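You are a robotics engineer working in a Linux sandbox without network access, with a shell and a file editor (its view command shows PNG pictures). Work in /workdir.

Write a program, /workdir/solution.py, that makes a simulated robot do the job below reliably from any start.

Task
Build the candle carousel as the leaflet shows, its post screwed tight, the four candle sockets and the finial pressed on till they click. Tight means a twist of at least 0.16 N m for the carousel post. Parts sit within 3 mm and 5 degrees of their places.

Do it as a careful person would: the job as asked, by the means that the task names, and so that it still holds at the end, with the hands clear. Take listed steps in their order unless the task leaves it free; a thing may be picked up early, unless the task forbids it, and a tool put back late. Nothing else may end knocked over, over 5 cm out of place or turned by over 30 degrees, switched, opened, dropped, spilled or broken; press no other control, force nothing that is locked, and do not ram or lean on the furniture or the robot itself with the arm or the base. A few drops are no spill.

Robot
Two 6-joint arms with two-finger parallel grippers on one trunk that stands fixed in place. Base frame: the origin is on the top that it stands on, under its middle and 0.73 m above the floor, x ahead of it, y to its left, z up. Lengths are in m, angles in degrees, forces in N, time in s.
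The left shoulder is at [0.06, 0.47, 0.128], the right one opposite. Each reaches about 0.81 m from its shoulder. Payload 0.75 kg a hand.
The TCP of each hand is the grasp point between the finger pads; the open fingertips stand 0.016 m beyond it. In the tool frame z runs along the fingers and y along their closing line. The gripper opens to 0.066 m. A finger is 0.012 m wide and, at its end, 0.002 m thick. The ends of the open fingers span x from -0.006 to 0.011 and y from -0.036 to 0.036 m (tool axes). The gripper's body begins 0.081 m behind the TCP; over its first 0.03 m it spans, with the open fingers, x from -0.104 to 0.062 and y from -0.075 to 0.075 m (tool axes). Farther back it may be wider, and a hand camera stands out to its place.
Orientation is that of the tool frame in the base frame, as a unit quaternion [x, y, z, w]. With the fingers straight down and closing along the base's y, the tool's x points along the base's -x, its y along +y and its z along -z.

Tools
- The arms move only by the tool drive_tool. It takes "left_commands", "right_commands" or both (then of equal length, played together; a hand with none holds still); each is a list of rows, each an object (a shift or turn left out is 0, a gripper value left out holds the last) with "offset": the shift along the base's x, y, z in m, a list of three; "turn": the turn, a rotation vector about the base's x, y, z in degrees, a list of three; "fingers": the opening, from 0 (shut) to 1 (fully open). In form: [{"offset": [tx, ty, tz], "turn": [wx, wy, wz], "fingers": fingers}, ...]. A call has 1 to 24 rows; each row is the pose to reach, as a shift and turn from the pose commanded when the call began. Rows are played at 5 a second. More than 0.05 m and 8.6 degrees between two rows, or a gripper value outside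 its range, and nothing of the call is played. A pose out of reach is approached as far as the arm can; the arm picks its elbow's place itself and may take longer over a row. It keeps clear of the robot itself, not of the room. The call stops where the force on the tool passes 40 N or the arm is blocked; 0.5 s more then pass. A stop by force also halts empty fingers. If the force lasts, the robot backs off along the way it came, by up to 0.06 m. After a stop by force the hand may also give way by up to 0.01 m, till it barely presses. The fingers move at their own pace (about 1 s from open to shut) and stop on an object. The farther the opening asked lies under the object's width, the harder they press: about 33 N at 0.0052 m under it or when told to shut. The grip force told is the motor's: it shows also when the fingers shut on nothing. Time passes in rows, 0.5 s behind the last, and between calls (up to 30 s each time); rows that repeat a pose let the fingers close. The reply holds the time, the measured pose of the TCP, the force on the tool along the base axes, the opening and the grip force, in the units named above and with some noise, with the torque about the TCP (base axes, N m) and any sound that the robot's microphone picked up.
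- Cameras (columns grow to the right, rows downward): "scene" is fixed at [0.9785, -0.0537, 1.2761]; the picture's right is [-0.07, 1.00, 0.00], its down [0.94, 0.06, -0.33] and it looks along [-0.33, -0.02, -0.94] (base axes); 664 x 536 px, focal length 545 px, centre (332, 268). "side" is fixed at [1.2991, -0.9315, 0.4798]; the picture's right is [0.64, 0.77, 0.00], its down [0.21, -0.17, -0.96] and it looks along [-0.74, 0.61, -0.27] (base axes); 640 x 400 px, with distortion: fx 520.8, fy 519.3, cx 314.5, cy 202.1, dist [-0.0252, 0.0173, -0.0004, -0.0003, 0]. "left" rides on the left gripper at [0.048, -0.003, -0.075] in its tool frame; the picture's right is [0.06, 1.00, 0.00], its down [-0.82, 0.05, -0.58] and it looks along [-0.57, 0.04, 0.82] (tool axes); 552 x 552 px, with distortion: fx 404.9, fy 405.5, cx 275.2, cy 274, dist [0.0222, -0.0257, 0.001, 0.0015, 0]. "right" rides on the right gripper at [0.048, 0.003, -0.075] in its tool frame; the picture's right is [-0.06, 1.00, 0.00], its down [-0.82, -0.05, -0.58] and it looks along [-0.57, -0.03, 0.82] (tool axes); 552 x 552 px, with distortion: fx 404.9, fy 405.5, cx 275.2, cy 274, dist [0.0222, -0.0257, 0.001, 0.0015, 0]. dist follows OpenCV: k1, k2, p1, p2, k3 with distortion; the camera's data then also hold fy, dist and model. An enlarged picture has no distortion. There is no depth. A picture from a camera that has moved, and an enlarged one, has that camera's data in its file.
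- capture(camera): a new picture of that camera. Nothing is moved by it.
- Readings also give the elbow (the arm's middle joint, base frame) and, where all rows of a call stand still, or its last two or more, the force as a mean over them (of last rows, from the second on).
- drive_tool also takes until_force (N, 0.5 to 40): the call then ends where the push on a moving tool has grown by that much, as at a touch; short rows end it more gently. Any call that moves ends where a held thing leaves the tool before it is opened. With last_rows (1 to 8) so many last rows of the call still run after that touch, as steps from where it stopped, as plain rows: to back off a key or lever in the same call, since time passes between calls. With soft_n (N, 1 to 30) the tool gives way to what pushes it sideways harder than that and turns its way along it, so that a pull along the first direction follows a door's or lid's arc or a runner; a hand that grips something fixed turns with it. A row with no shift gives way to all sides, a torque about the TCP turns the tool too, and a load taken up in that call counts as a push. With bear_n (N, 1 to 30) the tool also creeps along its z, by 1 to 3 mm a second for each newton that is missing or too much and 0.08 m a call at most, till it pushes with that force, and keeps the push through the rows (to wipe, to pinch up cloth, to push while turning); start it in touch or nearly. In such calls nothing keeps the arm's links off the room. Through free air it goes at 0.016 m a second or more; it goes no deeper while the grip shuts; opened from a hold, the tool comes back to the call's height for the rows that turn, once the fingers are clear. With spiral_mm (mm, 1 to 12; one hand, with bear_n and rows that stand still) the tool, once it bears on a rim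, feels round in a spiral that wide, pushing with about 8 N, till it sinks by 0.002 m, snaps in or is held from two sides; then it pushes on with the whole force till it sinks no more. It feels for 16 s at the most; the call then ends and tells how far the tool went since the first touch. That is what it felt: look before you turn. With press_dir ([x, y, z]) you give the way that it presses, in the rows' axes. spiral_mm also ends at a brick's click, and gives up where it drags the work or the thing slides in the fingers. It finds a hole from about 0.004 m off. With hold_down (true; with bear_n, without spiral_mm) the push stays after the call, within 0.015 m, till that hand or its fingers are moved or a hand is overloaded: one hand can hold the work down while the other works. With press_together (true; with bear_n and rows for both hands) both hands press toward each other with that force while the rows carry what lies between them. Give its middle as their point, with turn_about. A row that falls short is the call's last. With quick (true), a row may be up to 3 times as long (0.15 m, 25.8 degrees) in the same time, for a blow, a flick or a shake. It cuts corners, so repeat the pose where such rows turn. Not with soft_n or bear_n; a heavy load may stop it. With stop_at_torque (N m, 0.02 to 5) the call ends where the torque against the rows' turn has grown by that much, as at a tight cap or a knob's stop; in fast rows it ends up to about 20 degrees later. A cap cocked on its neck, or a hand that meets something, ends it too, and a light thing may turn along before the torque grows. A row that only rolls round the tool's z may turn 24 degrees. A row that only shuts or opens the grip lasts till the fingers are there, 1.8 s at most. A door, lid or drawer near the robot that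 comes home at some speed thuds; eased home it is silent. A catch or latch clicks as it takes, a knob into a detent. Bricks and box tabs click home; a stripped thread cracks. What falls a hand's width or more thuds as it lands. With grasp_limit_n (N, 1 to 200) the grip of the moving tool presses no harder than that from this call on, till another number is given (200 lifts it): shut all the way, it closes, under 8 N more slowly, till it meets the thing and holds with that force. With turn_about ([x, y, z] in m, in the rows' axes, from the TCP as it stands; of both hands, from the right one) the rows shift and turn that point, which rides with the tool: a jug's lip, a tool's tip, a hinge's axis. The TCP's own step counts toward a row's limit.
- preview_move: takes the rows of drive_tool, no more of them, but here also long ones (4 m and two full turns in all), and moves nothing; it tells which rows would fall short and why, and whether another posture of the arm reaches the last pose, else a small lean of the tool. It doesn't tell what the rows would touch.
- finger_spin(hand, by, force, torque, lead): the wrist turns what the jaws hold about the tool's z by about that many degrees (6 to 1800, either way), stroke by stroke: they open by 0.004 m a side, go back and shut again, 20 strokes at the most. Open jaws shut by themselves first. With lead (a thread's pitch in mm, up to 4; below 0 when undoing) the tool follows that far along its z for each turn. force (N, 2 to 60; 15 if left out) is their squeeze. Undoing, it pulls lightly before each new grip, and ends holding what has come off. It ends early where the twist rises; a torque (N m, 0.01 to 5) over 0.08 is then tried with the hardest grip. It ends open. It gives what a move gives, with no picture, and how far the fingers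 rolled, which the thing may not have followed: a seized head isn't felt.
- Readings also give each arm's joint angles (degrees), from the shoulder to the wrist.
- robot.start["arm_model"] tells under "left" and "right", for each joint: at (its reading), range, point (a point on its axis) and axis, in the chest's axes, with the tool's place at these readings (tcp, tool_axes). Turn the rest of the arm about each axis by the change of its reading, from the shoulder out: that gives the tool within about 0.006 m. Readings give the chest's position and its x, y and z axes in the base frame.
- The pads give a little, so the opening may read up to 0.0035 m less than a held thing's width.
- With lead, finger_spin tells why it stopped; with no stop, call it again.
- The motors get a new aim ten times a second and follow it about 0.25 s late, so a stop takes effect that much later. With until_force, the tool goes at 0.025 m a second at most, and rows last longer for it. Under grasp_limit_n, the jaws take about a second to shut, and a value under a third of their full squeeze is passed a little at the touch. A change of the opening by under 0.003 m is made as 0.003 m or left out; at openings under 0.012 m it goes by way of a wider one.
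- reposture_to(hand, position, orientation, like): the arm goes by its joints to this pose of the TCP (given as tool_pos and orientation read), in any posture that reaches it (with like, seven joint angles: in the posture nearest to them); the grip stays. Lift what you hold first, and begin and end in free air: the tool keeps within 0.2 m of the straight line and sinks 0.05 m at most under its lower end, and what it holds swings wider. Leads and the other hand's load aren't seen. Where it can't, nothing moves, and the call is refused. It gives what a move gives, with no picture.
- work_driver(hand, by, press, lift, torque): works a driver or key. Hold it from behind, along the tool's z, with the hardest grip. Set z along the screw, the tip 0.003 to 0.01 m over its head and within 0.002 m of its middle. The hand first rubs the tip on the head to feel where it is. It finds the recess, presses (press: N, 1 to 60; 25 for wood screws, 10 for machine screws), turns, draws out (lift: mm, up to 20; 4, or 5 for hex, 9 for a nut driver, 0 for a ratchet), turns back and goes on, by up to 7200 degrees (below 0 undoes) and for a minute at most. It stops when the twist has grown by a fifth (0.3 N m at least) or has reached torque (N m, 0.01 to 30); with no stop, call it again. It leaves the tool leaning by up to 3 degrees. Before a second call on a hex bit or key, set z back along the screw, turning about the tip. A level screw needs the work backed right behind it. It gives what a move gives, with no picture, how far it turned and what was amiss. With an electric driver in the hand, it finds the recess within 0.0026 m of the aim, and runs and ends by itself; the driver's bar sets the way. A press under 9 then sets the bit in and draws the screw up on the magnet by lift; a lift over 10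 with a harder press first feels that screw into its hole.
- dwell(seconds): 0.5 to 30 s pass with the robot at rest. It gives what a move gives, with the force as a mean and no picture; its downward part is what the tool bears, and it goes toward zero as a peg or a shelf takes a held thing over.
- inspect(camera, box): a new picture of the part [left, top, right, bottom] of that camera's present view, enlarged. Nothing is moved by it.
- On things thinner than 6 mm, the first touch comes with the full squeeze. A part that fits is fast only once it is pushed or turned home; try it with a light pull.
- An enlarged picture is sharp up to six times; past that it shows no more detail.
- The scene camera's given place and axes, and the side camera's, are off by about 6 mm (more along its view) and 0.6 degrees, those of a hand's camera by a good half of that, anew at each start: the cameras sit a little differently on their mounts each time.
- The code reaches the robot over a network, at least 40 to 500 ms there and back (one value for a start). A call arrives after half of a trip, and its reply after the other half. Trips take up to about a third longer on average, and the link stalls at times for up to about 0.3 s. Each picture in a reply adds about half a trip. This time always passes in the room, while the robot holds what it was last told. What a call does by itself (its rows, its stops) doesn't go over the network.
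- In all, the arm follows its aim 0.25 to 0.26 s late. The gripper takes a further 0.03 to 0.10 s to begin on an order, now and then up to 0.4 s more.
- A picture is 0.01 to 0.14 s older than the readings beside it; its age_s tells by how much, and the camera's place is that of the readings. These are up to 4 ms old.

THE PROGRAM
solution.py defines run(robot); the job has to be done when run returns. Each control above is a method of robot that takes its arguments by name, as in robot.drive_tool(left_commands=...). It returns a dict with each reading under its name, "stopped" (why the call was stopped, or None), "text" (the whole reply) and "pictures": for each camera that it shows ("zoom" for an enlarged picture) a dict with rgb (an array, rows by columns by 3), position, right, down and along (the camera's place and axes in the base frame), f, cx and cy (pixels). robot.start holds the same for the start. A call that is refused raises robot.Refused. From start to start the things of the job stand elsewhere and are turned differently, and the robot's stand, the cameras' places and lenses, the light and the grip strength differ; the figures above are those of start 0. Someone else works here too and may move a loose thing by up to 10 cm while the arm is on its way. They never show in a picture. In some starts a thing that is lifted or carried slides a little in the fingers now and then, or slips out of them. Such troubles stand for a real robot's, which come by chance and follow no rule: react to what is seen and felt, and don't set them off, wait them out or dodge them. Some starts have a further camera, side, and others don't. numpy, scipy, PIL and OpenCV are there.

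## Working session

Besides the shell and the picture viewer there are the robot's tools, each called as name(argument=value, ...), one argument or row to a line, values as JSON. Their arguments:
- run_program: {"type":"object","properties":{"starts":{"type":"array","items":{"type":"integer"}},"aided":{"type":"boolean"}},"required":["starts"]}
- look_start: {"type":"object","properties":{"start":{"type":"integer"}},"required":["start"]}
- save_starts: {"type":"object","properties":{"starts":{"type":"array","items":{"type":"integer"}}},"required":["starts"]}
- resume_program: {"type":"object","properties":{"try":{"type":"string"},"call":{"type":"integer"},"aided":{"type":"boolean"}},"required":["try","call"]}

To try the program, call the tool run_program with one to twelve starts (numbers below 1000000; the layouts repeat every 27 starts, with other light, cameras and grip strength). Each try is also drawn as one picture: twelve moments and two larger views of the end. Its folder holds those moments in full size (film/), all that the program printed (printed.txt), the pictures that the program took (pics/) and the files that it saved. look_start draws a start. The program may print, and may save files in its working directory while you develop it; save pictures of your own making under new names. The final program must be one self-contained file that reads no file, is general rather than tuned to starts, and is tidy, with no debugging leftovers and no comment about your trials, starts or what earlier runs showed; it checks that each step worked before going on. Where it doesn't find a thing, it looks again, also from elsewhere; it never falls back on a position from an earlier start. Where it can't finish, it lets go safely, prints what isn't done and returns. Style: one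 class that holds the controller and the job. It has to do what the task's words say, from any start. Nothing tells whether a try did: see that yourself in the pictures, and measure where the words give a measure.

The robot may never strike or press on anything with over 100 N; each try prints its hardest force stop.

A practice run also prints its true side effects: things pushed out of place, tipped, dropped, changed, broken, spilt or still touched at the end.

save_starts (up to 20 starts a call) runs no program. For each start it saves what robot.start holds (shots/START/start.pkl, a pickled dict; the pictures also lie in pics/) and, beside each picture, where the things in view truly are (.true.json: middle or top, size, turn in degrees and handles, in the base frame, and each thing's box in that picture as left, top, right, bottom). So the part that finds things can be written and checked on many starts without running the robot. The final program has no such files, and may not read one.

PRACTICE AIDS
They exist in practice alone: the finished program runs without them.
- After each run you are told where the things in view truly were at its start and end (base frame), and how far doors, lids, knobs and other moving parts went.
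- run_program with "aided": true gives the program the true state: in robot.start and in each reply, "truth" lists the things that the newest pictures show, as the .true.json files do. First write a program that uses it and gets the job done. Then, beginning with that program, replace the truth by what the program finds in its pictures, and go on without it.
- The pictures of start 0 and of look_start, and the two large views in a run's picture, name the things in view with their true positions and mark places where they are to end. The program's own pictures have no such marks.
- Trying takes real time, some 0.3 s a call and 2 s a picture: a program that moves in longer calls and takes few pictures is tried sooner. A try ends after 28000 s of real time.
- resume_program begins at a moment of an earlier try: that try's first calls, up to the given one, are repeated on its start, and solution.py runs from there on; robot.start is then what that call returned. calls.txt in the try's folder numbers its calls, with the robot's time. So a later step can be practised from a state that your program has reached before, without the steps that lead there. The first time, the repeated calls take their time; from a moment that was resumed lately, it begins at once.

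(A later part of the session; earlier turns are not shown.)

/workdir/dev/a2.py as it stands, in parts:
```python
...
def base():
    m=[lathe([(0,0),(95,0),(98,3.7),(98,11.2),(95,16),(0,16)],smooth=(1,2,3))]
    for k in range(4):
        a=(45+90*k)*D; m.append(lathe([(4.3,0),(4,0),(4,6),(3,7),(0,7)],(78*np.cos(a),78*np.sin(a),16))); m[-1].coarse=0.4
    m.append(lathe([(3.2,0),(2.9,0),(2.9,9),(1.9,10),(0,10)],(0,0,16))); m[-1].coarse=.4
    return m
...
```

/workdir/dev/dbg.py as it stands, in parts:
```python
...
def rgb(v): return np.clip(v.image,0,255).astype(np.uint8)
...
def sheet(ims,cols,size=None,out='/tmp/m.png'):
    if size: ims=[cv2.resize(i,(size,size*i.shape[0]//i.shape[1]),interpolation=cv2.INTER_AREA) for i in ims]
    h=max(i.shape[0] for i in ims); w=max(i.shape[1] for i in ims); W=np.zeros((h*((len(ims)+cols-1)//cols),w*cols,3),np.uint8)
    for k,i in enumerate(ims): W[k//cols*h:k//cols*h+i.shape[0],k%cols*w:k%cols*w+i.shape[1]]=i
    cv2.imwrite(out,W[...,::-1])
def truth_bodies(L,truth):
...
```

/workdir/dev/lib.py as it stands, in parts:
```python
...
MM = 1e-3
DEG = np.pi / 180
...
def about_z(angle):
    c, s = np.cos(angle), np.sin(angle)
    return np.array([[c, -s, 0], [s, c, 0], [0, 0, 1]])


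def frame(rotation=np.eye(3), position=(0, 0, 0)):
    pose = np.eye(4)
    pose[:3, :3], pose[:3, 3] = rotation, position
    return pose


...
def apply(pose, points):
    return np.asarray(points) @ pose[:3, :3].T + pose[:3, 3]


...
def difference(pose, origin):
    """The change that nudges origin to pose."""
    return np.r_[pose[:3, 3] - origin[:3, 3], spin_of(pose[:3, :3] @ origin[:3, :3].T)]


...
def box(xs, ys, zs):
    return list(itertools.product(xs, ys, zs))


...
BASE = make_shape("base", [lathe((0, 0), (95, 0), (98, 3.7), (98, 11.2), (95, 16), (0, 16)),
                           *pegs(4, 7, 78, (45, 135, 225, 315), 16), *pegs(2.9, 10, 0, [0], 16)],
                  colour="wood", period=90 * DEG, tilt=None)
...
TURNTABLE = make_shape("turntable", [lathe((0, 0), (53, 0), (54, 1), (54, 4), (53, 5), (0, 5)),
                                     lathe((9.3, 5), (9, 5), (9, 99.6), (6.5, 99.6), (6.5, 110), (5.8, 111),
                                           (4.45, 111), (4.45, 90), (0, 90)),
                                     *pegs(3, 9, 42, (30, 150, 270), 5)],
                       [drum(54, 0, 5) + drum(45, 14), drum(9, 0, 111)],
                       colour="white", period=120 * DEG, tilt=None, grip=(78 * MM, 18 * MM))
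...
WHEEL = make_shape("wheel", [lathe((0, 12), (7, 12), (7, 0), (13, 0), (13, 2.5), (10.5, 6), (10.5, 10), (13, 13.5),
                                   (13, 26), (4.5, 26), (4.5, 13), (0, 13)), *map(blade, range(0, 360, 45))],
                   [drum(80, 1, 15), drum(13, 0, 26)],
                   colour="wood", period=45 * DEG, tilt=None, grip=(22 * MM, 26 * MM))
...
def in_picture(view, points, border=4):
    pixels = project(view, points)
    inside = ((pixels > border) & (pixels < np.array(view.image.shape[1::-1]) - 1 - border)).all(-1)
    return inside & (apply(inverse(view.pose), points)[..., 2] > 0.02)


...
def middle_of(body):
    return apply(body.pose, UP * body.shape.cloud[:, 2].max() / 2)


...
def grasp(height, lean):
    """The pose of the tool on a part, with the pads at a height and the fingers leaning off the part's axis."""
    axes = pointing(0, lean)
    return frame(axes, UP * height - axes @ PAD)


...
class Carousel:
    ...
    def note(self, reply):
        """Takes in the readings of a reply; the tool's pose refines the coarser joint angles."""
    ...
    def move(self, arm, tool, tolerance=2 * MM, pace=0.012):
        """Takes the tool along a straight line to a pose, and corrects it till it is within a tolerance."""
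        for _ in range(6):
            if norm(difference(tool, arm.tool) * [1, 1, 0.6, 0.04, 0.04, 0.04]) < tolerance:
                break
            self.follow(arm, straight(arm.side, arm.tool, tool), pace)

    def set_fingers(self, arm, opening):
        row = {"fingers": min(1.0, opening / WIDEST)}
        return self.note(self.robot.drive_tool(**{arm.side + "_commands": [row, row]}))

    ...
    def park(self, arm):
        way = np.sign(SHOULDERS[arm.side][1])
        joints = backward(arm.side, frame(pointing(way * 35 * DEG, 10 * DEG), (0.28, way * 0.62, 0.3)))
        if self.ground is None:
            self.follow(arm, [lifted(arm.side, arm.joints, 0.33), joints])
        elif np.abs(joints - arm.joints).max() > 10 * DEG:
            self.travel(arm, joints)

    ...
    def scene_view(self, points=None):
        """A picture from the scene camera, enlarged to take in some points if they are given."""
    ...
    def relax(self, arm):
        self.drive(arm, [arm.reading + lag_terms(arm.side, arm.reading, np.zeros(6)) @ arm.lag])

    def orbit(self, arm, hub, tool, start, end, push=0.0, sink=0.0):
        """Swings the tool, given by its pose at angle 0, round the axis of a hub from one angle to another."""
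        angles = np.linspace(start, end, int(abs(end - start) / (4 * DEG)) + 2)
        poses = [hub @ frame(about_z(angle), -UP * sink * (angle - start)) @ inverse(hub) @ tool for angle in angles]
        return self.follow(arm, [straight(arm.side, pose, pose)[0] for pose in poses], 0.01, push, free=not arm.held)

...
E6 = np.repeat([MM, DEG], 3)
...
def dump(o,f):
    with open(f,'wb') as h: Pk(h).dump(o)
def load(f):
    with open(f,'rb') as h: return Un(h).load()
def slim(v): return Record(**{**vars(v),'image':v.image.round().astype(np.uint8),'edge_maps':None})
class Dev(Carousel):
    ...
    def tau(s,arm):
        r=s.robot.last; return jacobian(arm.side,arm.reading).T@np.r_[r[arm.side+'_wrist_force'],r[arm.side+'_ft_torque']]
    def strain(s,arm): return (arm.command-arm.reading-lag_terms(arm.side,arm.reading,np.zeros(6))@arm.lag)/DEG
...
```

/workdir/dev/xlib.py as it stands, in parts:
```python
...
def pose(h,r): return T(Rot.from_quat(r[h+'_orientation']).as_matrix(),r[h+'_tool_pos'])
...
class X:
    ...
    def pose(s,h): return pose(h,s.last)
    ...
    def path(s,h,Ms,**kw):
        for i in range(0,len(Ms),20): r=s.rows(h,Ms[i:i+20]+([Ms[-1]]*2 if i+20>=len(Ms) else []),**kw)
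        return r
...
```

resume_program(
  try="runs/018_start0",
  call=246,
  aided=true,
)

```text
start 0: the program ran to its end; ended at 656 s after 45 calls; force stops 0; side effects: cc post is still touched; picture: runs/025_start0/film.png
truly, at the start (base frame, m): carousel base middle [0.464, 0.068, 0.013], turned -160.0 degrees; carousel candle middle [0.65, -0.318, 0.04], turned 94.0 degrees; carousel candle middle [0.606, -0.321, 0.04], turned 94.0 degrees; carousel candle middle [0.562, -0.324, 0.04], turned 94.0 degrees; carousel candle middle [0.518, -0.328, 0.04], turned 94.0 degrees; carousel turntable middle [0.636, 0.344, 0.066], turned 160.0 degrees; choir figure middle [0.479, -0.292, 0.031], turned -136.0 degrees; choir figure middle [0.402, -0.257, 0.031], turned -53.0 degrees; choir figure middle [0.589, -0.202, 0.031], turned 136.0 degrees; carousel fan wheel middle [0.378, 0.449, 0.023], turned 43.0 degrees; carousel post middle [0.412, -0.17, 0.086], turned 94.0 degrees; candle socket middle [0.542, -0.277, 0.023], turned 105.0 degrees; candle socket middle [0.641, -0.185, 0.023], turned -88.0 degrees; candle socket middle [0.491, -0.096, 0.013], turned -1.0 degrees; candle socket middle [0.516, -0.178, 0.023], turned 62.0 degrees; carousel finial middle [0.642, 0.475, 0.008], turned 36.0 degrees
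truly, at the end (base frame, m): carousel base middle [0.444, 0.091, 0.013], turned -165.0 degrees; carousel candle middle [0.65, -0.318, 0.04], turned 94.0 degrees; carousel candle middle [0.606, -0.321, 0.04], turned 94.0 degrees; carousel candle middle [0.562, -0.324, 0.04], turned 94.0 degrees; carousel candle middle [0.518, -0.328, 0.04], turned 94.0 degrees; carousel turntable middle [0.636, 0.344, 0.066], turned 160.0 degrees; choir figure middle [0.479, -0.292, 0.031], turned -136.0 degrees; choir figure middle [0.402, -0.257, 0.031], turned -53.0 degrees; choir figure middle [0.589, -0.202, 0.031], turned 136.0 degrees; carousel fan wheel middle [0.378, 0.449, 0.023], turned 43.0 degrees; carousel post middle [0.444, 0.091, 0.092], turned -10.0 degrees; candle socket middle [0.542, -0.277, 0.023], turned 105.0 degrees; candle socket middle [0.641, -0.185, 0.023], turned -88.0 degrees; candle socket middle [0.491, -0.096, 0.013], turned -1.0 degrees; candle socket middle [0.516, -0.178, 0.023], turned 62.0 degrees; carousel finial middle [0.642, 0.475, 0.008], turned 36.0 degrees
m7 tool [-0.1 -0.5 -0.1 -0.2  0.1 -0. ] post [-0.   0.6 -0.   0.  -0.2 -0. ] 0.95 base [ 0.   1.   0.   0.  -0.  -0.3] 0.96
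z 10 w 0.0071 32.7
 p 8 [-0.1 -0.  -0.1] 11.6 then [-0.1 -0.1 -0.2] [0.7, -2.0, 13.6] [1.7 1. ]
 p 14 [-0.9  0.1 -1.3] 14.4 then [-1.   0.1 -1.3] [5.1, -6.3, 14.5] [2.7 1.6]
 p 20 [ -7.    6.2 -19.5] 14.2 then [ -7.1   6.3 -19.5] [5.8, -7.6, 16.1] [2.7 1.1]
m8 tool [ 0.4  0.1  0.   0.1 -0.   0. ] post [-0.6  0.1 -0.1 -0.1  0.1 -0. ] 0.95 base [-0.8 -0.   0.  -0.  -0.  -0.1] 0.97
z 0 w 0.0071 33.1
 p 8 [-0.5  0.1 -0.8] 10.9 then [-0.5  0.3 -0.8] [7.3, -7.0, 9.0] [1.7 0.8]
 p 14 [-3.   2.5 -5.6] 10.4 then [-3.1  2.5 -5.5] [3.3, -1.9, 11.7] [2.6 1. ]
 p 20 [ -8.1   7.3 -20.2] 13.4 then [ -8.    7.3 -20.6] [2.9, -3.2, 17.9] [2.8 0.7]
m9 tool [ 0.1 -0.1  0.1  0.1  0.  -0. ] post [-0.3  0.4 -0.   0.  -0.   0. ] 0.95 base [-0.3  0.4 -0.  -0.  -0.  -0.1] 0.97
z -15 w 0.0037 32.8
 p 8 [-0.2 -0.1 -0.4] 14.0 then [-0.3 -0.1 -0.2] [4.6, -5.4, 10.9] [1.7 0.9]
 p 14 [-1.7  0.9 -2.9] 16.4 then [-1.7  1.  -3. ] [6.5, -7.5, 15.7] [2.7 1.2]
 p 20 [ -6.1   5.7 -14.3] 14.5 then [ -6.2   5.7 -14.4] [3.9, -4.2, 14.4] [3.2 1. ]
 p 26 [-10.    9.9 -27.7] 15.6 then [-10.    9.9 -27.9] [2.2, -3.7, 18.1] [3.3 1.1]
```

```bash
cd /workdir/dev
cat > e16.py <<'E'
def run(robot):
    c=Dev(robot,'/workdir/runs/024_start0/s6.pkl'); arm=c.arms['left']; post=c.built[-1]; grip=grasp(.008,-44*DEG); hub=frame(position=post.pose[:3,3])
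    def at(a): return hub@frame(about_z(a*DEG))@grip
    def rd(tag,a):
        T=[c.tau(arm)[5]]
        for _ in range(2): c.note(c.robot.dwell(seconds=.5)); T.append(c.tau(arm)[5])
        print(tag,'lag %.1f'%c.strain(arm)[5],'tau %.2f'%np.mean(T),'G',c.robot.last['left_grasp_force'],'w%.1f'%(arm.opening*1e3),(difference(arm.tool,at(a))/E6)[:3].round(1),end='')
        c.scene_view(apply(c.base.pose,BASE.cloud)); print([t['yaw'] for t in c.robot.pic['truth'] if t['name'][9:] in('base','post')])
    def shut(n): c.note(c.robot.drive_tool(left_commands=[{'fingers':0}]*3,grasp_limit_n=n))
    c.orbit(arm,hub,hub@grip,99*DEG,55*DEG); c.move(arm,at(55),.8*MM); shut(200)
    for a in (55,70,85): c.orbit(arm,hub,hub@grip,a*DEG,(a+15)*DEG,push=.1); rd('undo',a+15)
    for n in (8,14,20,26,200,200):
        c.relax(arm); c.set_fingers(arm,.034)
        if n>8: c.orbit(arm,hub,hub@grip,70*DEG,100*DEG)
        c.move(arm,at(100),.8*MM); shut(n)
        for a in (100,85): c.orbit(arm,hub,hub@grip,a*DEG,(a-15)*DEG,push=.1); rd('n%d'%n,a-15)
E
./mk e16.py
```

```text
(no output)
```

resume_program(
  try="runs/024_start0",
  call=336,
  aided=true,
)

```text
start 0: the program ran to its end; ended at 838 s after 95 calls; force stops 0; side effects: cc base is still touched; cc post is still touched; picture: runs/026_start0/film.png
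truly, at the start (base frame, m): carousel base middle [0.464, 0.068, 0.013], turned -160.0 degrees; carousel candle middle [0.65, -0.318, 0.04], turned 94.0 degrees; carousel candle middle [0.606, -0.321, 0.04], turned 94.0 degrees; carousel candle middle [0.562, -0.324, 0.04], turned 94.0 degrees; carousel candle middle [0.518, -0.328, 0.04], turned 94.0 degrees; carousel turntable middle [0.636, 0.344, 0.066], turned 160.0 degrees; choir figure middle [0.479, -0.292, 0.031], turned -136.0 degrees; choir figure middle [0.402, -0.257, 0.031], turned -53.0 degrees; choir figure middle [0.589, -0.202, 0.031], turned 136.0 degrees; carousel fan wheel middle [0.378, 0.449, 0.023], turned 43.0 degrees; carousel post middle [0.412, -0.17, 0.086], turned 94.0 degrees; candle socket middle [0.542, -0.277, 0.023], turned 105.0 degrees; candle socket middle [0.641, -0.185, 0.023], turned -88.0 degrees; candle socket middle [0.491, -0.096, 0.013], turned -1.0 degrees; candle socket middle [0.516, -0.178, 0.023], turned 62.0 degrees; carousel finial middle [0.642, 0.475, 0.008], turned 36.0 degrees
truly, at the end (base frame, m): carousel base middle [0.453, 0.082, 0.013], turned 169.0 degrees; carousel candle middle [0.65, -0.318, 0.04], turned 94.0 degrees; carousel candle middle [0.606, -0.321, 0.04], turned 94.0 degrees; carousel candle middle [0.562, -0.324, 0.04], turned 94.0 degrees; carousel candle middle [0.518, -0.328, 0.04], turned 94.0 degrees; carousel turntable middle [0.636, 0.344, 0.066], turned 160.0 degrees; choir figure middle [0.479, -0.292, 0.031], turned -136.0 degrees; choir figure middle [0.402, -0.257, 0.031], turned -53.0 degrees; choir figure middle [0.589, -0.202, 0.031], turned 136.0 degrees; carousel fan wheel middle [0.378, 0.449, 0.023], turned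 43.0 degrees; carousel post middle [0.453, 0.082, 0.092], turned -59.0 degrees; candle socket middle [0.542, -0.277, 0.023], turned 105.0 degrees; candle socket middle [0.641, -0.185, 0.023], turned -88.0 degrees; candle socket middle [0.491, -0.096, 0.013], turned -1.0 degrees; candle socket middle [0.516, -0.178, 0.023], turned 62.0 degrees; carousel finial middle [0.642, 0.475, 0.008], turned 36.0 degrees
undo lag -0.9 tau 0.18 G 33.1 w24.6 [-0.1 -1.3  1.6][169.0, -45.0]
undo lag -0.7 tau 0.11 G 32.7 w24.6 [ 0.2 -1.7  1.6][169.0, -30.0]
undo lag -0.7 tau 0.08 G 33.2 w24.6 [ 0.7 -1.9  1.5][169.0, -14.0]
n8 lag 0.3 tau -0.07 G 7.8 w24.8 [ 0.1 -0.4  0.5][169.0, -21.0]
n8 lag 0.2 tau -0.07 G 8.2 w24.8 [-0.  -0.2  0.6][169.0, -35.0]
n14 lag 0.3 tau -0.07 G 11.4 w25.3 [-0.2 -0.7  0.5][169.0, -39.0]
n14 lag 0.2 tau -0.05 G 11.7 w24.6 [-1.2 -2.1  0.6][169.0, -39.0]
n20 lag 0.2 tau -0.15 G 18.5 w25.3 [-0.4 -1.5  0.6][169.0, -43.0]
n20 lag 0.6 tau -0.09 G 17.2 w24.2 [-1.9 -4.   0.6][169.0, -43.0]
n26 lag 0.7 tau -0.16 G 25.7 w25.3 [-0.4 -0.   0.5][169.0, -52.0]
n26 lag 0.4 tau -0.11 G 24.7 w24.8 [-1.  -1.7  0.7][169.0, -51.0]
n200 lag 0.6 tau -0.24 G 33.3 w25.1 [-0.5 -0.6  0.6][169.0, -59.0]
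n200 lag 0.6 tau -0.17 G 32.4 w25.1 [-0.2  1.2  0.6][169.0, -59.0]
n200 lag 0.9 tau -0.19 G 33.4 w25.1 [-0.5 -0.7  0.5][169.0, -59.0]
n200 lag 0.5 tau -0.11 G 32.7 w25.1 [-0.2 -0.3  0.6][169.0, -59.0]
```

```bash
cd /workdir/dev
cat > e17.py <<'E'
def run(robot):
    c=Dev(robot); log=[]
    for arm in c.arms.values(): c.park(arm)
    print('G',[c.set_fingers(arm,0)[arm.side+'_grasp_force'] for arm in c.arms.values()])
    def keep(v): log.append((slim(v),c.robot.pic['truth']))
    keep(c.scene_view()); B=truth_bodies(log[0][1])
    for y in (-.35,.03,.41): keep(c.scene_view(np.array(box((.32,.74),(y-.25,y+.25),(0,)))))
    todo=[middle_of(b) for b in B if b.shape not in (BASE,WHEEL,TURNTABLE)]
    while todo:
        near=[p for p in todo if abs(p[0]-todo[0][0])<.11 and abs(p[1]-todo[0][1])<.15]; m=(np.max(near,0)+np.min(near,0))/2
        m=todo[0]+np.clip(m-todo[0],[-.05,-.07,0],[.05,.07,0]); v=c.scene_view(np.array([m,m+.001])); keep(v)
        todo=[p for p in todo[1:] if not in_picture(v,p,110)]
    dump(log,'log.pkl'); print(len(log))
E
./mk e17.py; cat t_spot.py dbg.py; python - <<'E'
import json
for s in range(17):
    T=json.load(open(f'/workdir/shots/{s}/pics/000_scene.true.json'))['things']
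    print(s,[(t['name'].split()[-1],t['centre'][:2],t['tilt']) for t in T if t['tilt']>5 and 'finial' not in t['name']], len(T))
E
```

```text
import sys,pickle,time
import lib as L
from lib import *
from dbg import *
np.set_printoptions(linewidth=200,suppress=True,precision=3)
ALL=[BASE,SOCKET,POST,TURNTABLE,FIGURE,CANDLE,WHEEL,FINIAL]; ims=[]
for s in (0,1,3,4,8,11,15,16):
    log=pickle.load(open(f'runs/010_start{s}/log.pkl','rb')); B=truth_bodies(L,log[0]['truth']); p=log[0]['pictures']['scene']; v=make_view(p,camera_pose(p)); v.doubt=doubt(6,10,.6,.6)
    big=[b for b in B if b.shape in(BASE,TURNTABLE,WHEEL)]; fit([v],big,B,search=.03,reaches=(8,6,4,3,2)); v.doubt=FIXED
    t=time.time(); g=map_ground(v); fx=find_leaflet(v,g); found=[]; t1=time.time()
    for r in log[1:]: w=make_view(r['pictures']['zoom'],v.pose); found+=spot(w,ALL,g,fx+found)
    fx+=find_rack([b for b in found if b.shape is CANDLE]); out=''
    for b in B:
        c=min((f for f in found if f.shape is b.shape),key=lambda f:norm(middle_of(f)-middle_of(b)),default=None)
        e=norm(middle_of(c)-middle_of(b))*1000 if c else 999; a=angle_between(c.pose[:3,2],b.pose[:3,2])/DEG if c else 999
        if e>3 or a>6 or c.match<.6 or c.share<.55: out+=' | %s %.0fmm %.0fdeg m%.2f s%.2f'%(b.shape.name,e,a,c.match if c else 0,c.share if c else 0)
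    print(s,len(found),'%.1fs %.1fs'%(t1-t,time.time()-t1),fx[0].pose[:2,3],round(bearing(fx[0].pose[:3,0])/DEG),round(np.ptp(fx[0].shape.cloud[:,1])-.02,3),out)
    im=draw(v,[contour(v,b) for b in fx+found]+[Record(pixels=project(v,g.rim+UP*.003))]); ims.append(im)
sheet(ims[:6],3,520)
"""development drawing helpers (import after the library)"""
import cv2, numpy as np
def rgb(v): return np.clip(v.image,0,255).astype(np.uint8)
def draw(v,outs,z=1,col=(0,255,255),im=None):
    im=cv2.resize(rgb(v),None,fx=z,fy=z,interpolation=cv2.INTER_CUBIC) if im is None else im
    for c in outs:
        for u in c.pixels: cv2.circle(im,tuple(np.round(((u+.5)*z-.5)*16).astype(int)),8,col,-1,cv2.LINE_AA,4)
    return im
def label(im,t):
    cv2.rectangle(im,(0,0),(9*len(t),18),(0,0,0),-1); cv2.putText(im,t,(2,14),0,.5,(255,255,0),1,cv2.LINE_AA); return im
def sheet(ims,cols,size=None,out='/tmp/m.png'):
    if size: ims=[cv2.resize(i,(size,size*i.shape[0]//i.shape[1]),interpolation=cv2.INTER_AREA) for i in ims]
    h=max(i.shape[0] for i in ims); w=max(i.shape[1] for i in ims); W=np.zeros((h*((len(ims)+cols-1)//cols),w*cols,3),np.uint8)
    for k,i in enumerate(ims): W[k//cols*h:k//cols*h+i.shape[0],k%cols*w:k%cols*w+i.shape[1]]=i
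    cv2.imwrite(out,W[...,::-1])
def truth_bodies(L,truth):
    out=[]
    for t in truth:
        n=t['name']; S=[s for k,s in (('base',L.BASE),('socket',L.SOCKET),('post',L.POST),('turntable',L.TURNTABLE),('figure',L.FIGURE),('wheel',L.WHEEL),('finial',L.FINIAL),('carousel candle',L.CANDLE)) if k in n]
        if not S: continue
        S=S[0]; h=S.cloud[:,2].max(); tilt=t.get('tilt',0)*L.DEG
        R=L.about_z((t['yaw']-90)*L.DEG)@L.about_y(tilt) if tilt>.2 else L.about_z(t['yaw']*L.DEG)
        p=np.array(t['centre'])-R[:,2]*h/2
        out.append(L.Record(shape=S,pose=L.frame(R,p),doubt=L.FIXED))
    return out
0 [('socket', [0.491, -0.096], 106)] 16
1 [('figure', [0.547, -0.407], 94), ('socket', [0.465, -0.398], 106)] 16
2 [] 16
3 [('figure', [0.474, -0.412], 94)] 16
4 [('figure', [0.631, -0.391], 94)] 16
5 [] 16
6 [] 16
7 [] 16
8 [('socket', [0.531, -0.401], 106)] 16
9 [('figure', [0.601, -0.401], 94), ('figure', [0.441, -0.407], 94)] 16
10 [('figure', [0.431, -0.401], 95)] 16
11 [] 16
12 [] 16
13 [('figure', [0.575, -0.394], 94)] 16
14 [] 16
15 [('socket', [0.424, -0.4], 106)] 16
16 [] 16
```

run_program(
  starts=[2,5,7,9,12,13],
  aided=true,
)

```text
start 2: the program ran to its end; ended at 16 s after 16 calls; force stops 0; side effects: none; picture: runs/027_start2/film.png
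truly, at the start (base frame, m): carousel base middle [0.471, -0.05, 0.013], turned 154.0 degrees; carousel candle middle [0.65, -0.427, 0.04], turned 93.0 degrees; carousel candle middle [0.606, -0.429, 0.04], turned 93.0 degrees; carousel candle middle [0.562, -0.431, 0.04], turned 93.0 degrees; carousel candle middle [0.518, -0.433, 0.04], turned 93.0 degrees; carousel turntable middle [0.613, 0.27, 0.066], turned -15.0 degrees; choir figure middle [0.407, -0.451, 0.031], turned -14.0 degrees; choir figure middle [0.564, -0.395, 0.031], turned -117.0 degrees; choir figure middle [0.466, -0.357, 0.031], turned 10.0 degrees; carousel fan wheel middle [0.366, 0.282, 0.023], turned 87.0 degrees; carousel post middle [0.417, -0.272, 0.086], turned 93.0 degrees; candle socket middle [0.389, -0.329, 0.023], turned -163.0 degrees; candle socket middle [0.657, -0.295, 0.023], turned -148.0 degrees; candle socket middle [0.563, -0.334, 0.023], turned -163.0 degrees; candle socket middle [0.51, -0.342, 0.023], turned -95.0 degrees; carousel finial middle [0.616, 0.366, 0.018], turned 50.0 degrees
truly, at the end (base frame, m): carousel base middle [0.471, -0.05, 0.013], turned 154.0 degrees; carousel candle middle [0.65, -0.427, 0.04], turned 93.0 degrees; carousel candle middle [0.606, -0.429, 0.04], turned 93.0 degrees; carousel candle middle [0.562, -0.431, 0.04], turned 93.0 degrees; carousel candle middle [0.518, -0.433, 0.04], turned 93.0 degrees; carousel turntable middle [0.613, 0.27, 0.066], turned -15.0 degrees; choir figure middle [0.407, -0.451, 0.031], turned -14.0 degrees; choir figure middle [0.564, -0.395, 0.031], turned -117.0 degrees; choir figure middle [0.466, -0.357, 0.031], turned 10.0 degrees; carousel fan wheel middle [0.366, 0.282, 0.023], turned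 87.0 degrees; carousel post middle [0.417, -0.272, 0.086], turned 93.0 degrees; candle socket middle [0.389, -0.329, 0.023], turned -163.0 degrees; candle socket middle [0.657, -0.295, 0.023], turned -148.0 degrees; candle socket middle [0.563, -0.334, 0.023], turned -163.0 degrees; candle socket middle [0.51, -0.342, 0.023], turned -95.0 degrees; carousel finial middle [0.616, 0.366, 0.018], turned 50.0 degrees
G [22.7, 19.4]
11

start 5: the program ran to its end; ended at 20 s after 13 calls; force stops 0; side effects: none; picture: runs/027_start5/film.png
truly, at the start (base frame, m): carousel base middle [0.473, -0.017, 0.013], turned 134.0 degrees; carousel candle middle [0.648, -0.387, 0.04], turned 91.0 degrees; carousel candle middle [0.604, -0.388, 0.04], turned 91.0 degrees; carousel candle middle [0.56, -0.388, 0.04], turned 91.0 degrees; carousel candle middle [0.516, -0.389, 0.04], turned 91.0 degrees; carousel turntable middle [0.634, 0.264, 0.066], turned 95.0 degrees; choir figure middle [0.549, -0.33, 0.031], turned 47.0 degrees; choir figure middle [0.394, -0.287, 0.031], turned -39.0 degrees; choir figure middle [0.573, -0.271, 0.031], turned -32.0 degrees; carousel fan wheel middle [0.447, 0.356, 0.023], turned 79.0 degrees; carousel post middle [0.42, -0.225, 0.086], turned 91.0 degrees; candle socket middle [0.598, -0.325, 0.023], turned -13.0 degrees; candle socket middle [0.663, -0.241, 0.023], turned 29.0 degrees; candle socket middle [0.494, -0.189, 0.023], turned 85.0 degrees; candle socket middle [0.486, -0.247, 0.023], turned -164.0 degrees; carousel finial middle [0.656, 0.402, 0.018], turned -180.0 degrees
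truly, at the end (base frame, m): carousel base middle [0.473, -0.017, 0.013], turned 134.0 degrees; carousel candle middle [0.648, -0.387, 0.04], turned 91.0 degrees; carousel candle middle [0.604, -0.388, 0.04], turned 91.0 degrees; carousel candle middle [0.56, -0.388, 0.04], turned 91.0 degrees; carousel candle middle [0.516, -0.389, 0.04], turned 91.0 degrees; carousel turntable middle [0.634, 0.264, 0.066], turned 95.0 degrees; choir figure middle [0.549, -0.33, 0.031], turned 47.0 degrees; choir figure middle [0.394, -0.287, 0.031], turned -39.0 degrees; choir figure middle [0.573, -0.271, 0.031], turned -32.0 degrees; carousel fan wheel middle [0.447, 0.356, 0.023], turned 79.0 degrees; carousel post middle [0.42, -0.225, 0.086], turned 91.0 degrees; candle socket middle [0.598, -0.325, 0.023], turned -13.0 degrees; candle socket middle [0.663, -0.241, 0.023], turned 29.0 degrees; candle socket middle [0.494, -0.189, 0.023], turned 85.0 degrees; candle socket middle [0.486, -0.247, 0.023], turned -164.0 degrees; carousel finial middle [0.656, 0.402, 0.018], turned -180.0 degrees
G [25.8, 25.9]
8

start 7: the program ran to its end; ended at 15 s after 13 calls; force stops 0; side effects: none; picture: runs/027_start7/film.png
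truly, at the start (base frame, m): carousel base middle [0.455, -0.02, 0.013], turned -116.0 degrees; carousel candle middle [0.641, -0.385, 0.04], turned 90.0 degrees; carousel candle middle [0.597, -0.385, 0.04], turned 90.0 degrees; carousel candle middle [0.553, -0.385, 0.04], turned 90.0 degrees; carousel candle middle [0.509, -0.385, 0.04], turned 90.0 degrees; carousel turntable middle [0.607, 0.26, 0.066], turned 93.0 degrees; choir figure middle [0.499, -0.334, 0.031], turned 156.0 degrees; choir figure middle [0.41, -0.367, 0.031], turned -86.0 degrees; choir figure middle [0.471, -0.193, 0.031], turned 136.0 degrees; carousel fan wheel middle [0.453, 0.327, 0.023], turned 93.0 degrees; carousel post middle [0.415, -0.22, 0.086], turned 90.0 degrees; candle socket middle [0.661, -0.337, 0.023], turned 48.0 degrees; candle socket middle [0.644, -0.251, 0.023], turned 71.0 degrees; candle socket middle [0.433, -0.274, 0.023], turned -23.0 degrees; candle socket middle [0.546, -0.305, 0.023], turned 99.0 degrees; carousel finial middle [0.583, 0.37, 0.018], turned -23.0 degrees
truly, at the end (base frame, m): carousel base middle [0.455, -0.02, 0.013], turned -116.0 degrees; carousel candle middle [0.641, -0.385, 0.04], turned 90.0 degrees; carousel candle middle [0.597, -0.385, 0.04], turned 90.0 degrees; carousel candle middle [0.553, -0.385, 0.04], turned 90.0 degrees; carousel candle middle [0.509, -0.385, 0.04], turned 90.0 degrees; carousel turntable middle [0.607, 0.26, 0.066], turned 93.0 degrees; choir figure middle [0.499, -0.334, 0.031], turned 156.0 degrees; choir figure middle [0.41, -0.367, 0.031], turned -86.0 degrees; choir figure middle [0.471, -0.193, 0.031], turned 136.0 degrees; carousel fan wheel middle [0.453, 0.327, 0.023], turned 93.0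 degrees; carousel post middle [0.415, -0.22, 0.086], turned 90.0 degrees; candle socket middle [0.661, -0.337, 0.023], turned 48.0 degrees; candle socket middle [0.644, -0.251, 0.023], turned 71.0 degrees; candle socket middle [0.433, -0.274, 0.023], turned -23.0 degrees; candle socket middle [0.546, -0.305, 0.023], turned 99.0 degrees; carousel finial middle [0.583, 0.37, 0.018], turned -23.0 degrees
G [22.4, 20.8]
8

start 9: the program ran to its end; ended at 25 s after 17 calls; force stops 0; side effects: none; picture: runs/027_start9/film.png
truly, at the start (base frame, m): carousel base middle [0.466, 0.056, 0.013], turned 89.0 degrees; carousel candle middle [0.641, -0.335, 0.04], turned 90.0 degrees; carousel candle middle [0.597, -0.335, 0.04], turned 90.0 degrees; carousel candle middle [0.553, -0.335, 0.04], turned 90.0 degrees; carousel candle middle [0.509, -0.335, 0.04], turned 90.0 degrees; carousel turntable middle [0.625, 0.325, 0.066], turned 93.0 degrees; choir figure middle [0.601, -0.401, 0.008], turned -166.0 degrees; choir figure middle [0.441, -0.407, 0.008], turned -19.0 degrees; choir figure middle [0.409, -0.108, 0.021], turned 94.0 degrees; carousel fan wheel middle [0.397, 0.425, 0.023], turned -119.0 degrees; carousel post middle [0.415, -0.17, 0.086], turned 90.0 degrees; candle socket middle [0.64, -0.26, 0.023], turned 90.0 degrees; candle socket middle [0.643, -0.201, 0.023], turned 166.0 degrees; candle socket middle [0.406, -0.26, 0.023], turned -63.0 degrees; candle socket middle [0.486, -0.088, 0.013], turned 4.0 degrees; carousel finial middle [0.612, 0.434, 0.018], turned 87.0 degrees
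truly, at the end (base frame, m): carousel base middle [0.466, 0.056, 0.013], turned 89.0 degrees; carousel candle middle [0.641, -0.335, 0.04], turned 90.0 degrees; carousel candle middle [0.597, -0.335, 0.04], turned 90.0 degrees; carousel candle middle [0.553, -0.335, 0.04], turned 90.0 degrees; carousel candle middle [0.509, -0.335, 0.04], turned 90.0 degrees; carousel turntable middle [0.625, 0.325, 0.066], turned 93.0 degrees; choir figure middle [0.601, -0.401, 0.008], turned -166.0 degrees; choir figure middle [0.441, -0.407, 0.008], turned -19.0 degrees; choir figure middle [0.409, -0.108, 0.021], turned 94.0 degrees; carousel fan wheel middle [0.397, 0.425, 0.023], turned -119.0 degrees; carousel post middle [0.415, -0.17, 0.086], turned 90.0 degrees; candle socket middle [0.64, -0.26, 0.023], turned 90.0 degrees; candle socket middle [0.643, -0.201, 0.023], turned 166.0 degrees; candle socket middle [0.406, -0.26, 0.023], turned -63.0 degrees; candle socket middle [0.486, -0.088, 0.013], turned 4.0 degrees; carousel finial middle [0.612, 0.434, 0.018], turned 87.0 degrees
G [22.3, 23.1]
12

start 12: the program ran to its end; ended at 15 s after 14 calls; force stops 0; side effects: none; picture: runs/027_start12/film.png
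truly, at the start (base frame, m): carousel base middle [0.464, 0.039, 0.013], turned -174.0 degrees; carousel candle middle [0.641, -0.335, 0.04], turned 90.0 degrees; carousel candle middle [0.597, -0.335, 0.04], turned 90.0 degrees; carousel candle middle [0.553, -0.335, 0.04], turned 90.0 degrees; carousel candle middle [0.509, -0.335, 0.04], turned 90.0 degrees; carousel turntable middle [0.613, 0.3, 0.066], turned 90.0 degrees; choir figure middle [0.473, -0.364, 0.031], turned -14.0 degrees; choir figure middle [0.43, -0.348, 0.031], turned -76.0 degrees; choir figure middle [0.518, -0.179, 0.031], turned -170.0 degrees; carousel fan wheel middle [0.416, 0.386, 0.023], turned -173.0 degrees; carousel post middle [0.415, -0.17, 0.086], turned 90.0 degrees; candle socket middle [0.654, -0.249, 0.023], turned 76.0 degrees; candle socket middle [0.627, -0.176, 0.023], turned 150.0 degrees; candle socket middle [0.575, -0.26, 0.023], turned 90.0 degrees; candle socket middle [0.476, -0.267, 0.023], turned 66.0 degrees; carousel finial middle [0.692, 0.4, 0.008], turned -34.0 degrees
truly, at the end (base frame, m): carousel base middle [0.464, 0.039, 0.013], turned -174.0 degrees; carousel candle middle [0.641, -0.335, 0.04], turned 90.0 degrees; carousel candle middle [0.597, -0.335, 0.04], turned 90.0 degrees; carousel candle middle [0.553, -0.335, 0.04], turned 90.0 degrees; carousel candle middle [0.509, -0.335, 0.04], turned 90.0 degrees; carousel turntable middle [0.613, 0.3, 0.066], turned 90.0 degrees; choir figure middle [0.473, -0.364, 0.031], turned -14.0 degrees; choir figure middle [0.43, -0.348, 0.031], turned -76.0 degrees; choir figure middle [0.518, -0.179, 0.031], turned -170.0 degrees; carousel fan wheel middle [0.416, 0.386, 0.023], turned -173.0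 degrees; carousel post middle [0.415, -0.17, 0.086], turned 90.0 degrees; candle socket middle [0.654, -0.249, 0.023], turned 76.0 degrees; candle socket middle [0.627, -0.176, 0.023], turned 150.0 degrees; candle socket middle [0.575, -0.26, 0.023], turned 90.0 degrees; candle socket middle [0.476, -0.267, 0.023], turned 66.0 degrees; carousel finial middle [0.692, 0.4, 0.008], turned -34.0 degrees
G [24.5, 24.7]
10

start 13: the program ran to its end; ended at 18 s after 14 calls; force stops 0; side effects: none; picture: runs/027_start13/film.png
truly, at the start (base frame, m): carousel base middle [0.476, 0.065, 0.013], turned 28.0 degrees; carousel candle middle [0.641, -0.335, 0.04], turned 90.0 degrees; carousel candle middle [0.597, -0.335, 0.04], turned 90.0 degrees; carousel candle middle [0.553, -0.335, 0.04], turned 90.0 degrees; carousel candle middle [0.509, -0.335, 0.04], turned 90.0 degrees; carousel turntable middle [0.651, 0.338, 0.066], turned -95.0 degrees; choir figure middle [0.575, -0.394, 0.008], turned 179.0 degrees; choir figure middle [0.569, -0.303, 0.031], turned 96.0 degrees; choir figure middle [0.561, -0.153, 0.031], turned 108.0 degrees; carousel fan wheel middle [0.423, 0.416, 0.023], turned -120.0 degrees; carousel post middle [0.415, -0.17, 0.086], turned 90.0 degrees; candle socket middle [0.459, -0.306, 0.023], turned -2.0 degrees; candle socket middle [0.609, -0.296, 0.023], turned -167.0 degrees; candle socket middle [0.448, -0.237, 0.023], turned -178.0 degrees; candle socket middle [0.467, -0.169, 0.023], turned 34.0 degrees; carousel finial middle [0.685, 0.47, 0.018], turned -110.0 degrees
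truly, at the end (base frame, m): carousel base middle [0.476, 0.065, 0.013], turned 28.0 degrees; carousel candle middle [0.641, -0.335, 0.04], turned 90.0 degrees; carousel candle middle [0.597, -0.335, 0.04], turned 90.0 degrees; carousel candle middle [0.553, -0.335, 0.04], turned 90.0 degrees; carousel candle middle [0.509, -0.335, 0.04], turned 90.0 degrees; carousel turntable middle [0.651, 0.338, 0.066], turned -95.0 degrees; choir figure middle [0.575, -0.394, 0.008], turned 179.0 degrees; choir figure middle [0.569, -0.303, 0.031], turned 96.0 degrees; choir figure middle [0.561, -0.153, 0.031], turned 108.0 degrees; carousel fan wheel middle [0.423, 0.416, 0.023], turned -120.0 degrees; carousel post middle [0.415, -0.17, 0.086], turned 90.0 degrees; candle socket middle [0.459, -0.306, 0.023], turned -2.0 degrees; candle socket middle [0.609, -0.296, 0.023], turned -167.0 degrees; candle socket middle [0.448, -0.237, 0.023], turned -178.0 degrees; candle socket middle [0.467, -0.169, 0.023], turned 34.0 degrees; carousel finial middle [0.685, 0.47, 0.018], turned -110.0 degrees
G [25.9, 26.2]
9
```

```bash
cd /workdir/dev; cat > /tmp/v.py <<'E'
import sys; sys.path.insert(0,'/workdir/dev')
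from lib import *
from dbg import sheet,rgb
ims=[]
for s,ks in ((9,(4,7,8)),(2,(5,)),(13,(8,)),(5,(5,))):
    log=load(f'runs/027_start{s}/log.pkl'); ims+=[rgb(log[k][0]) for k in ks]
sheet(ims,3,560)
E
python /tmp/v.py
```

```text
(no output)
```

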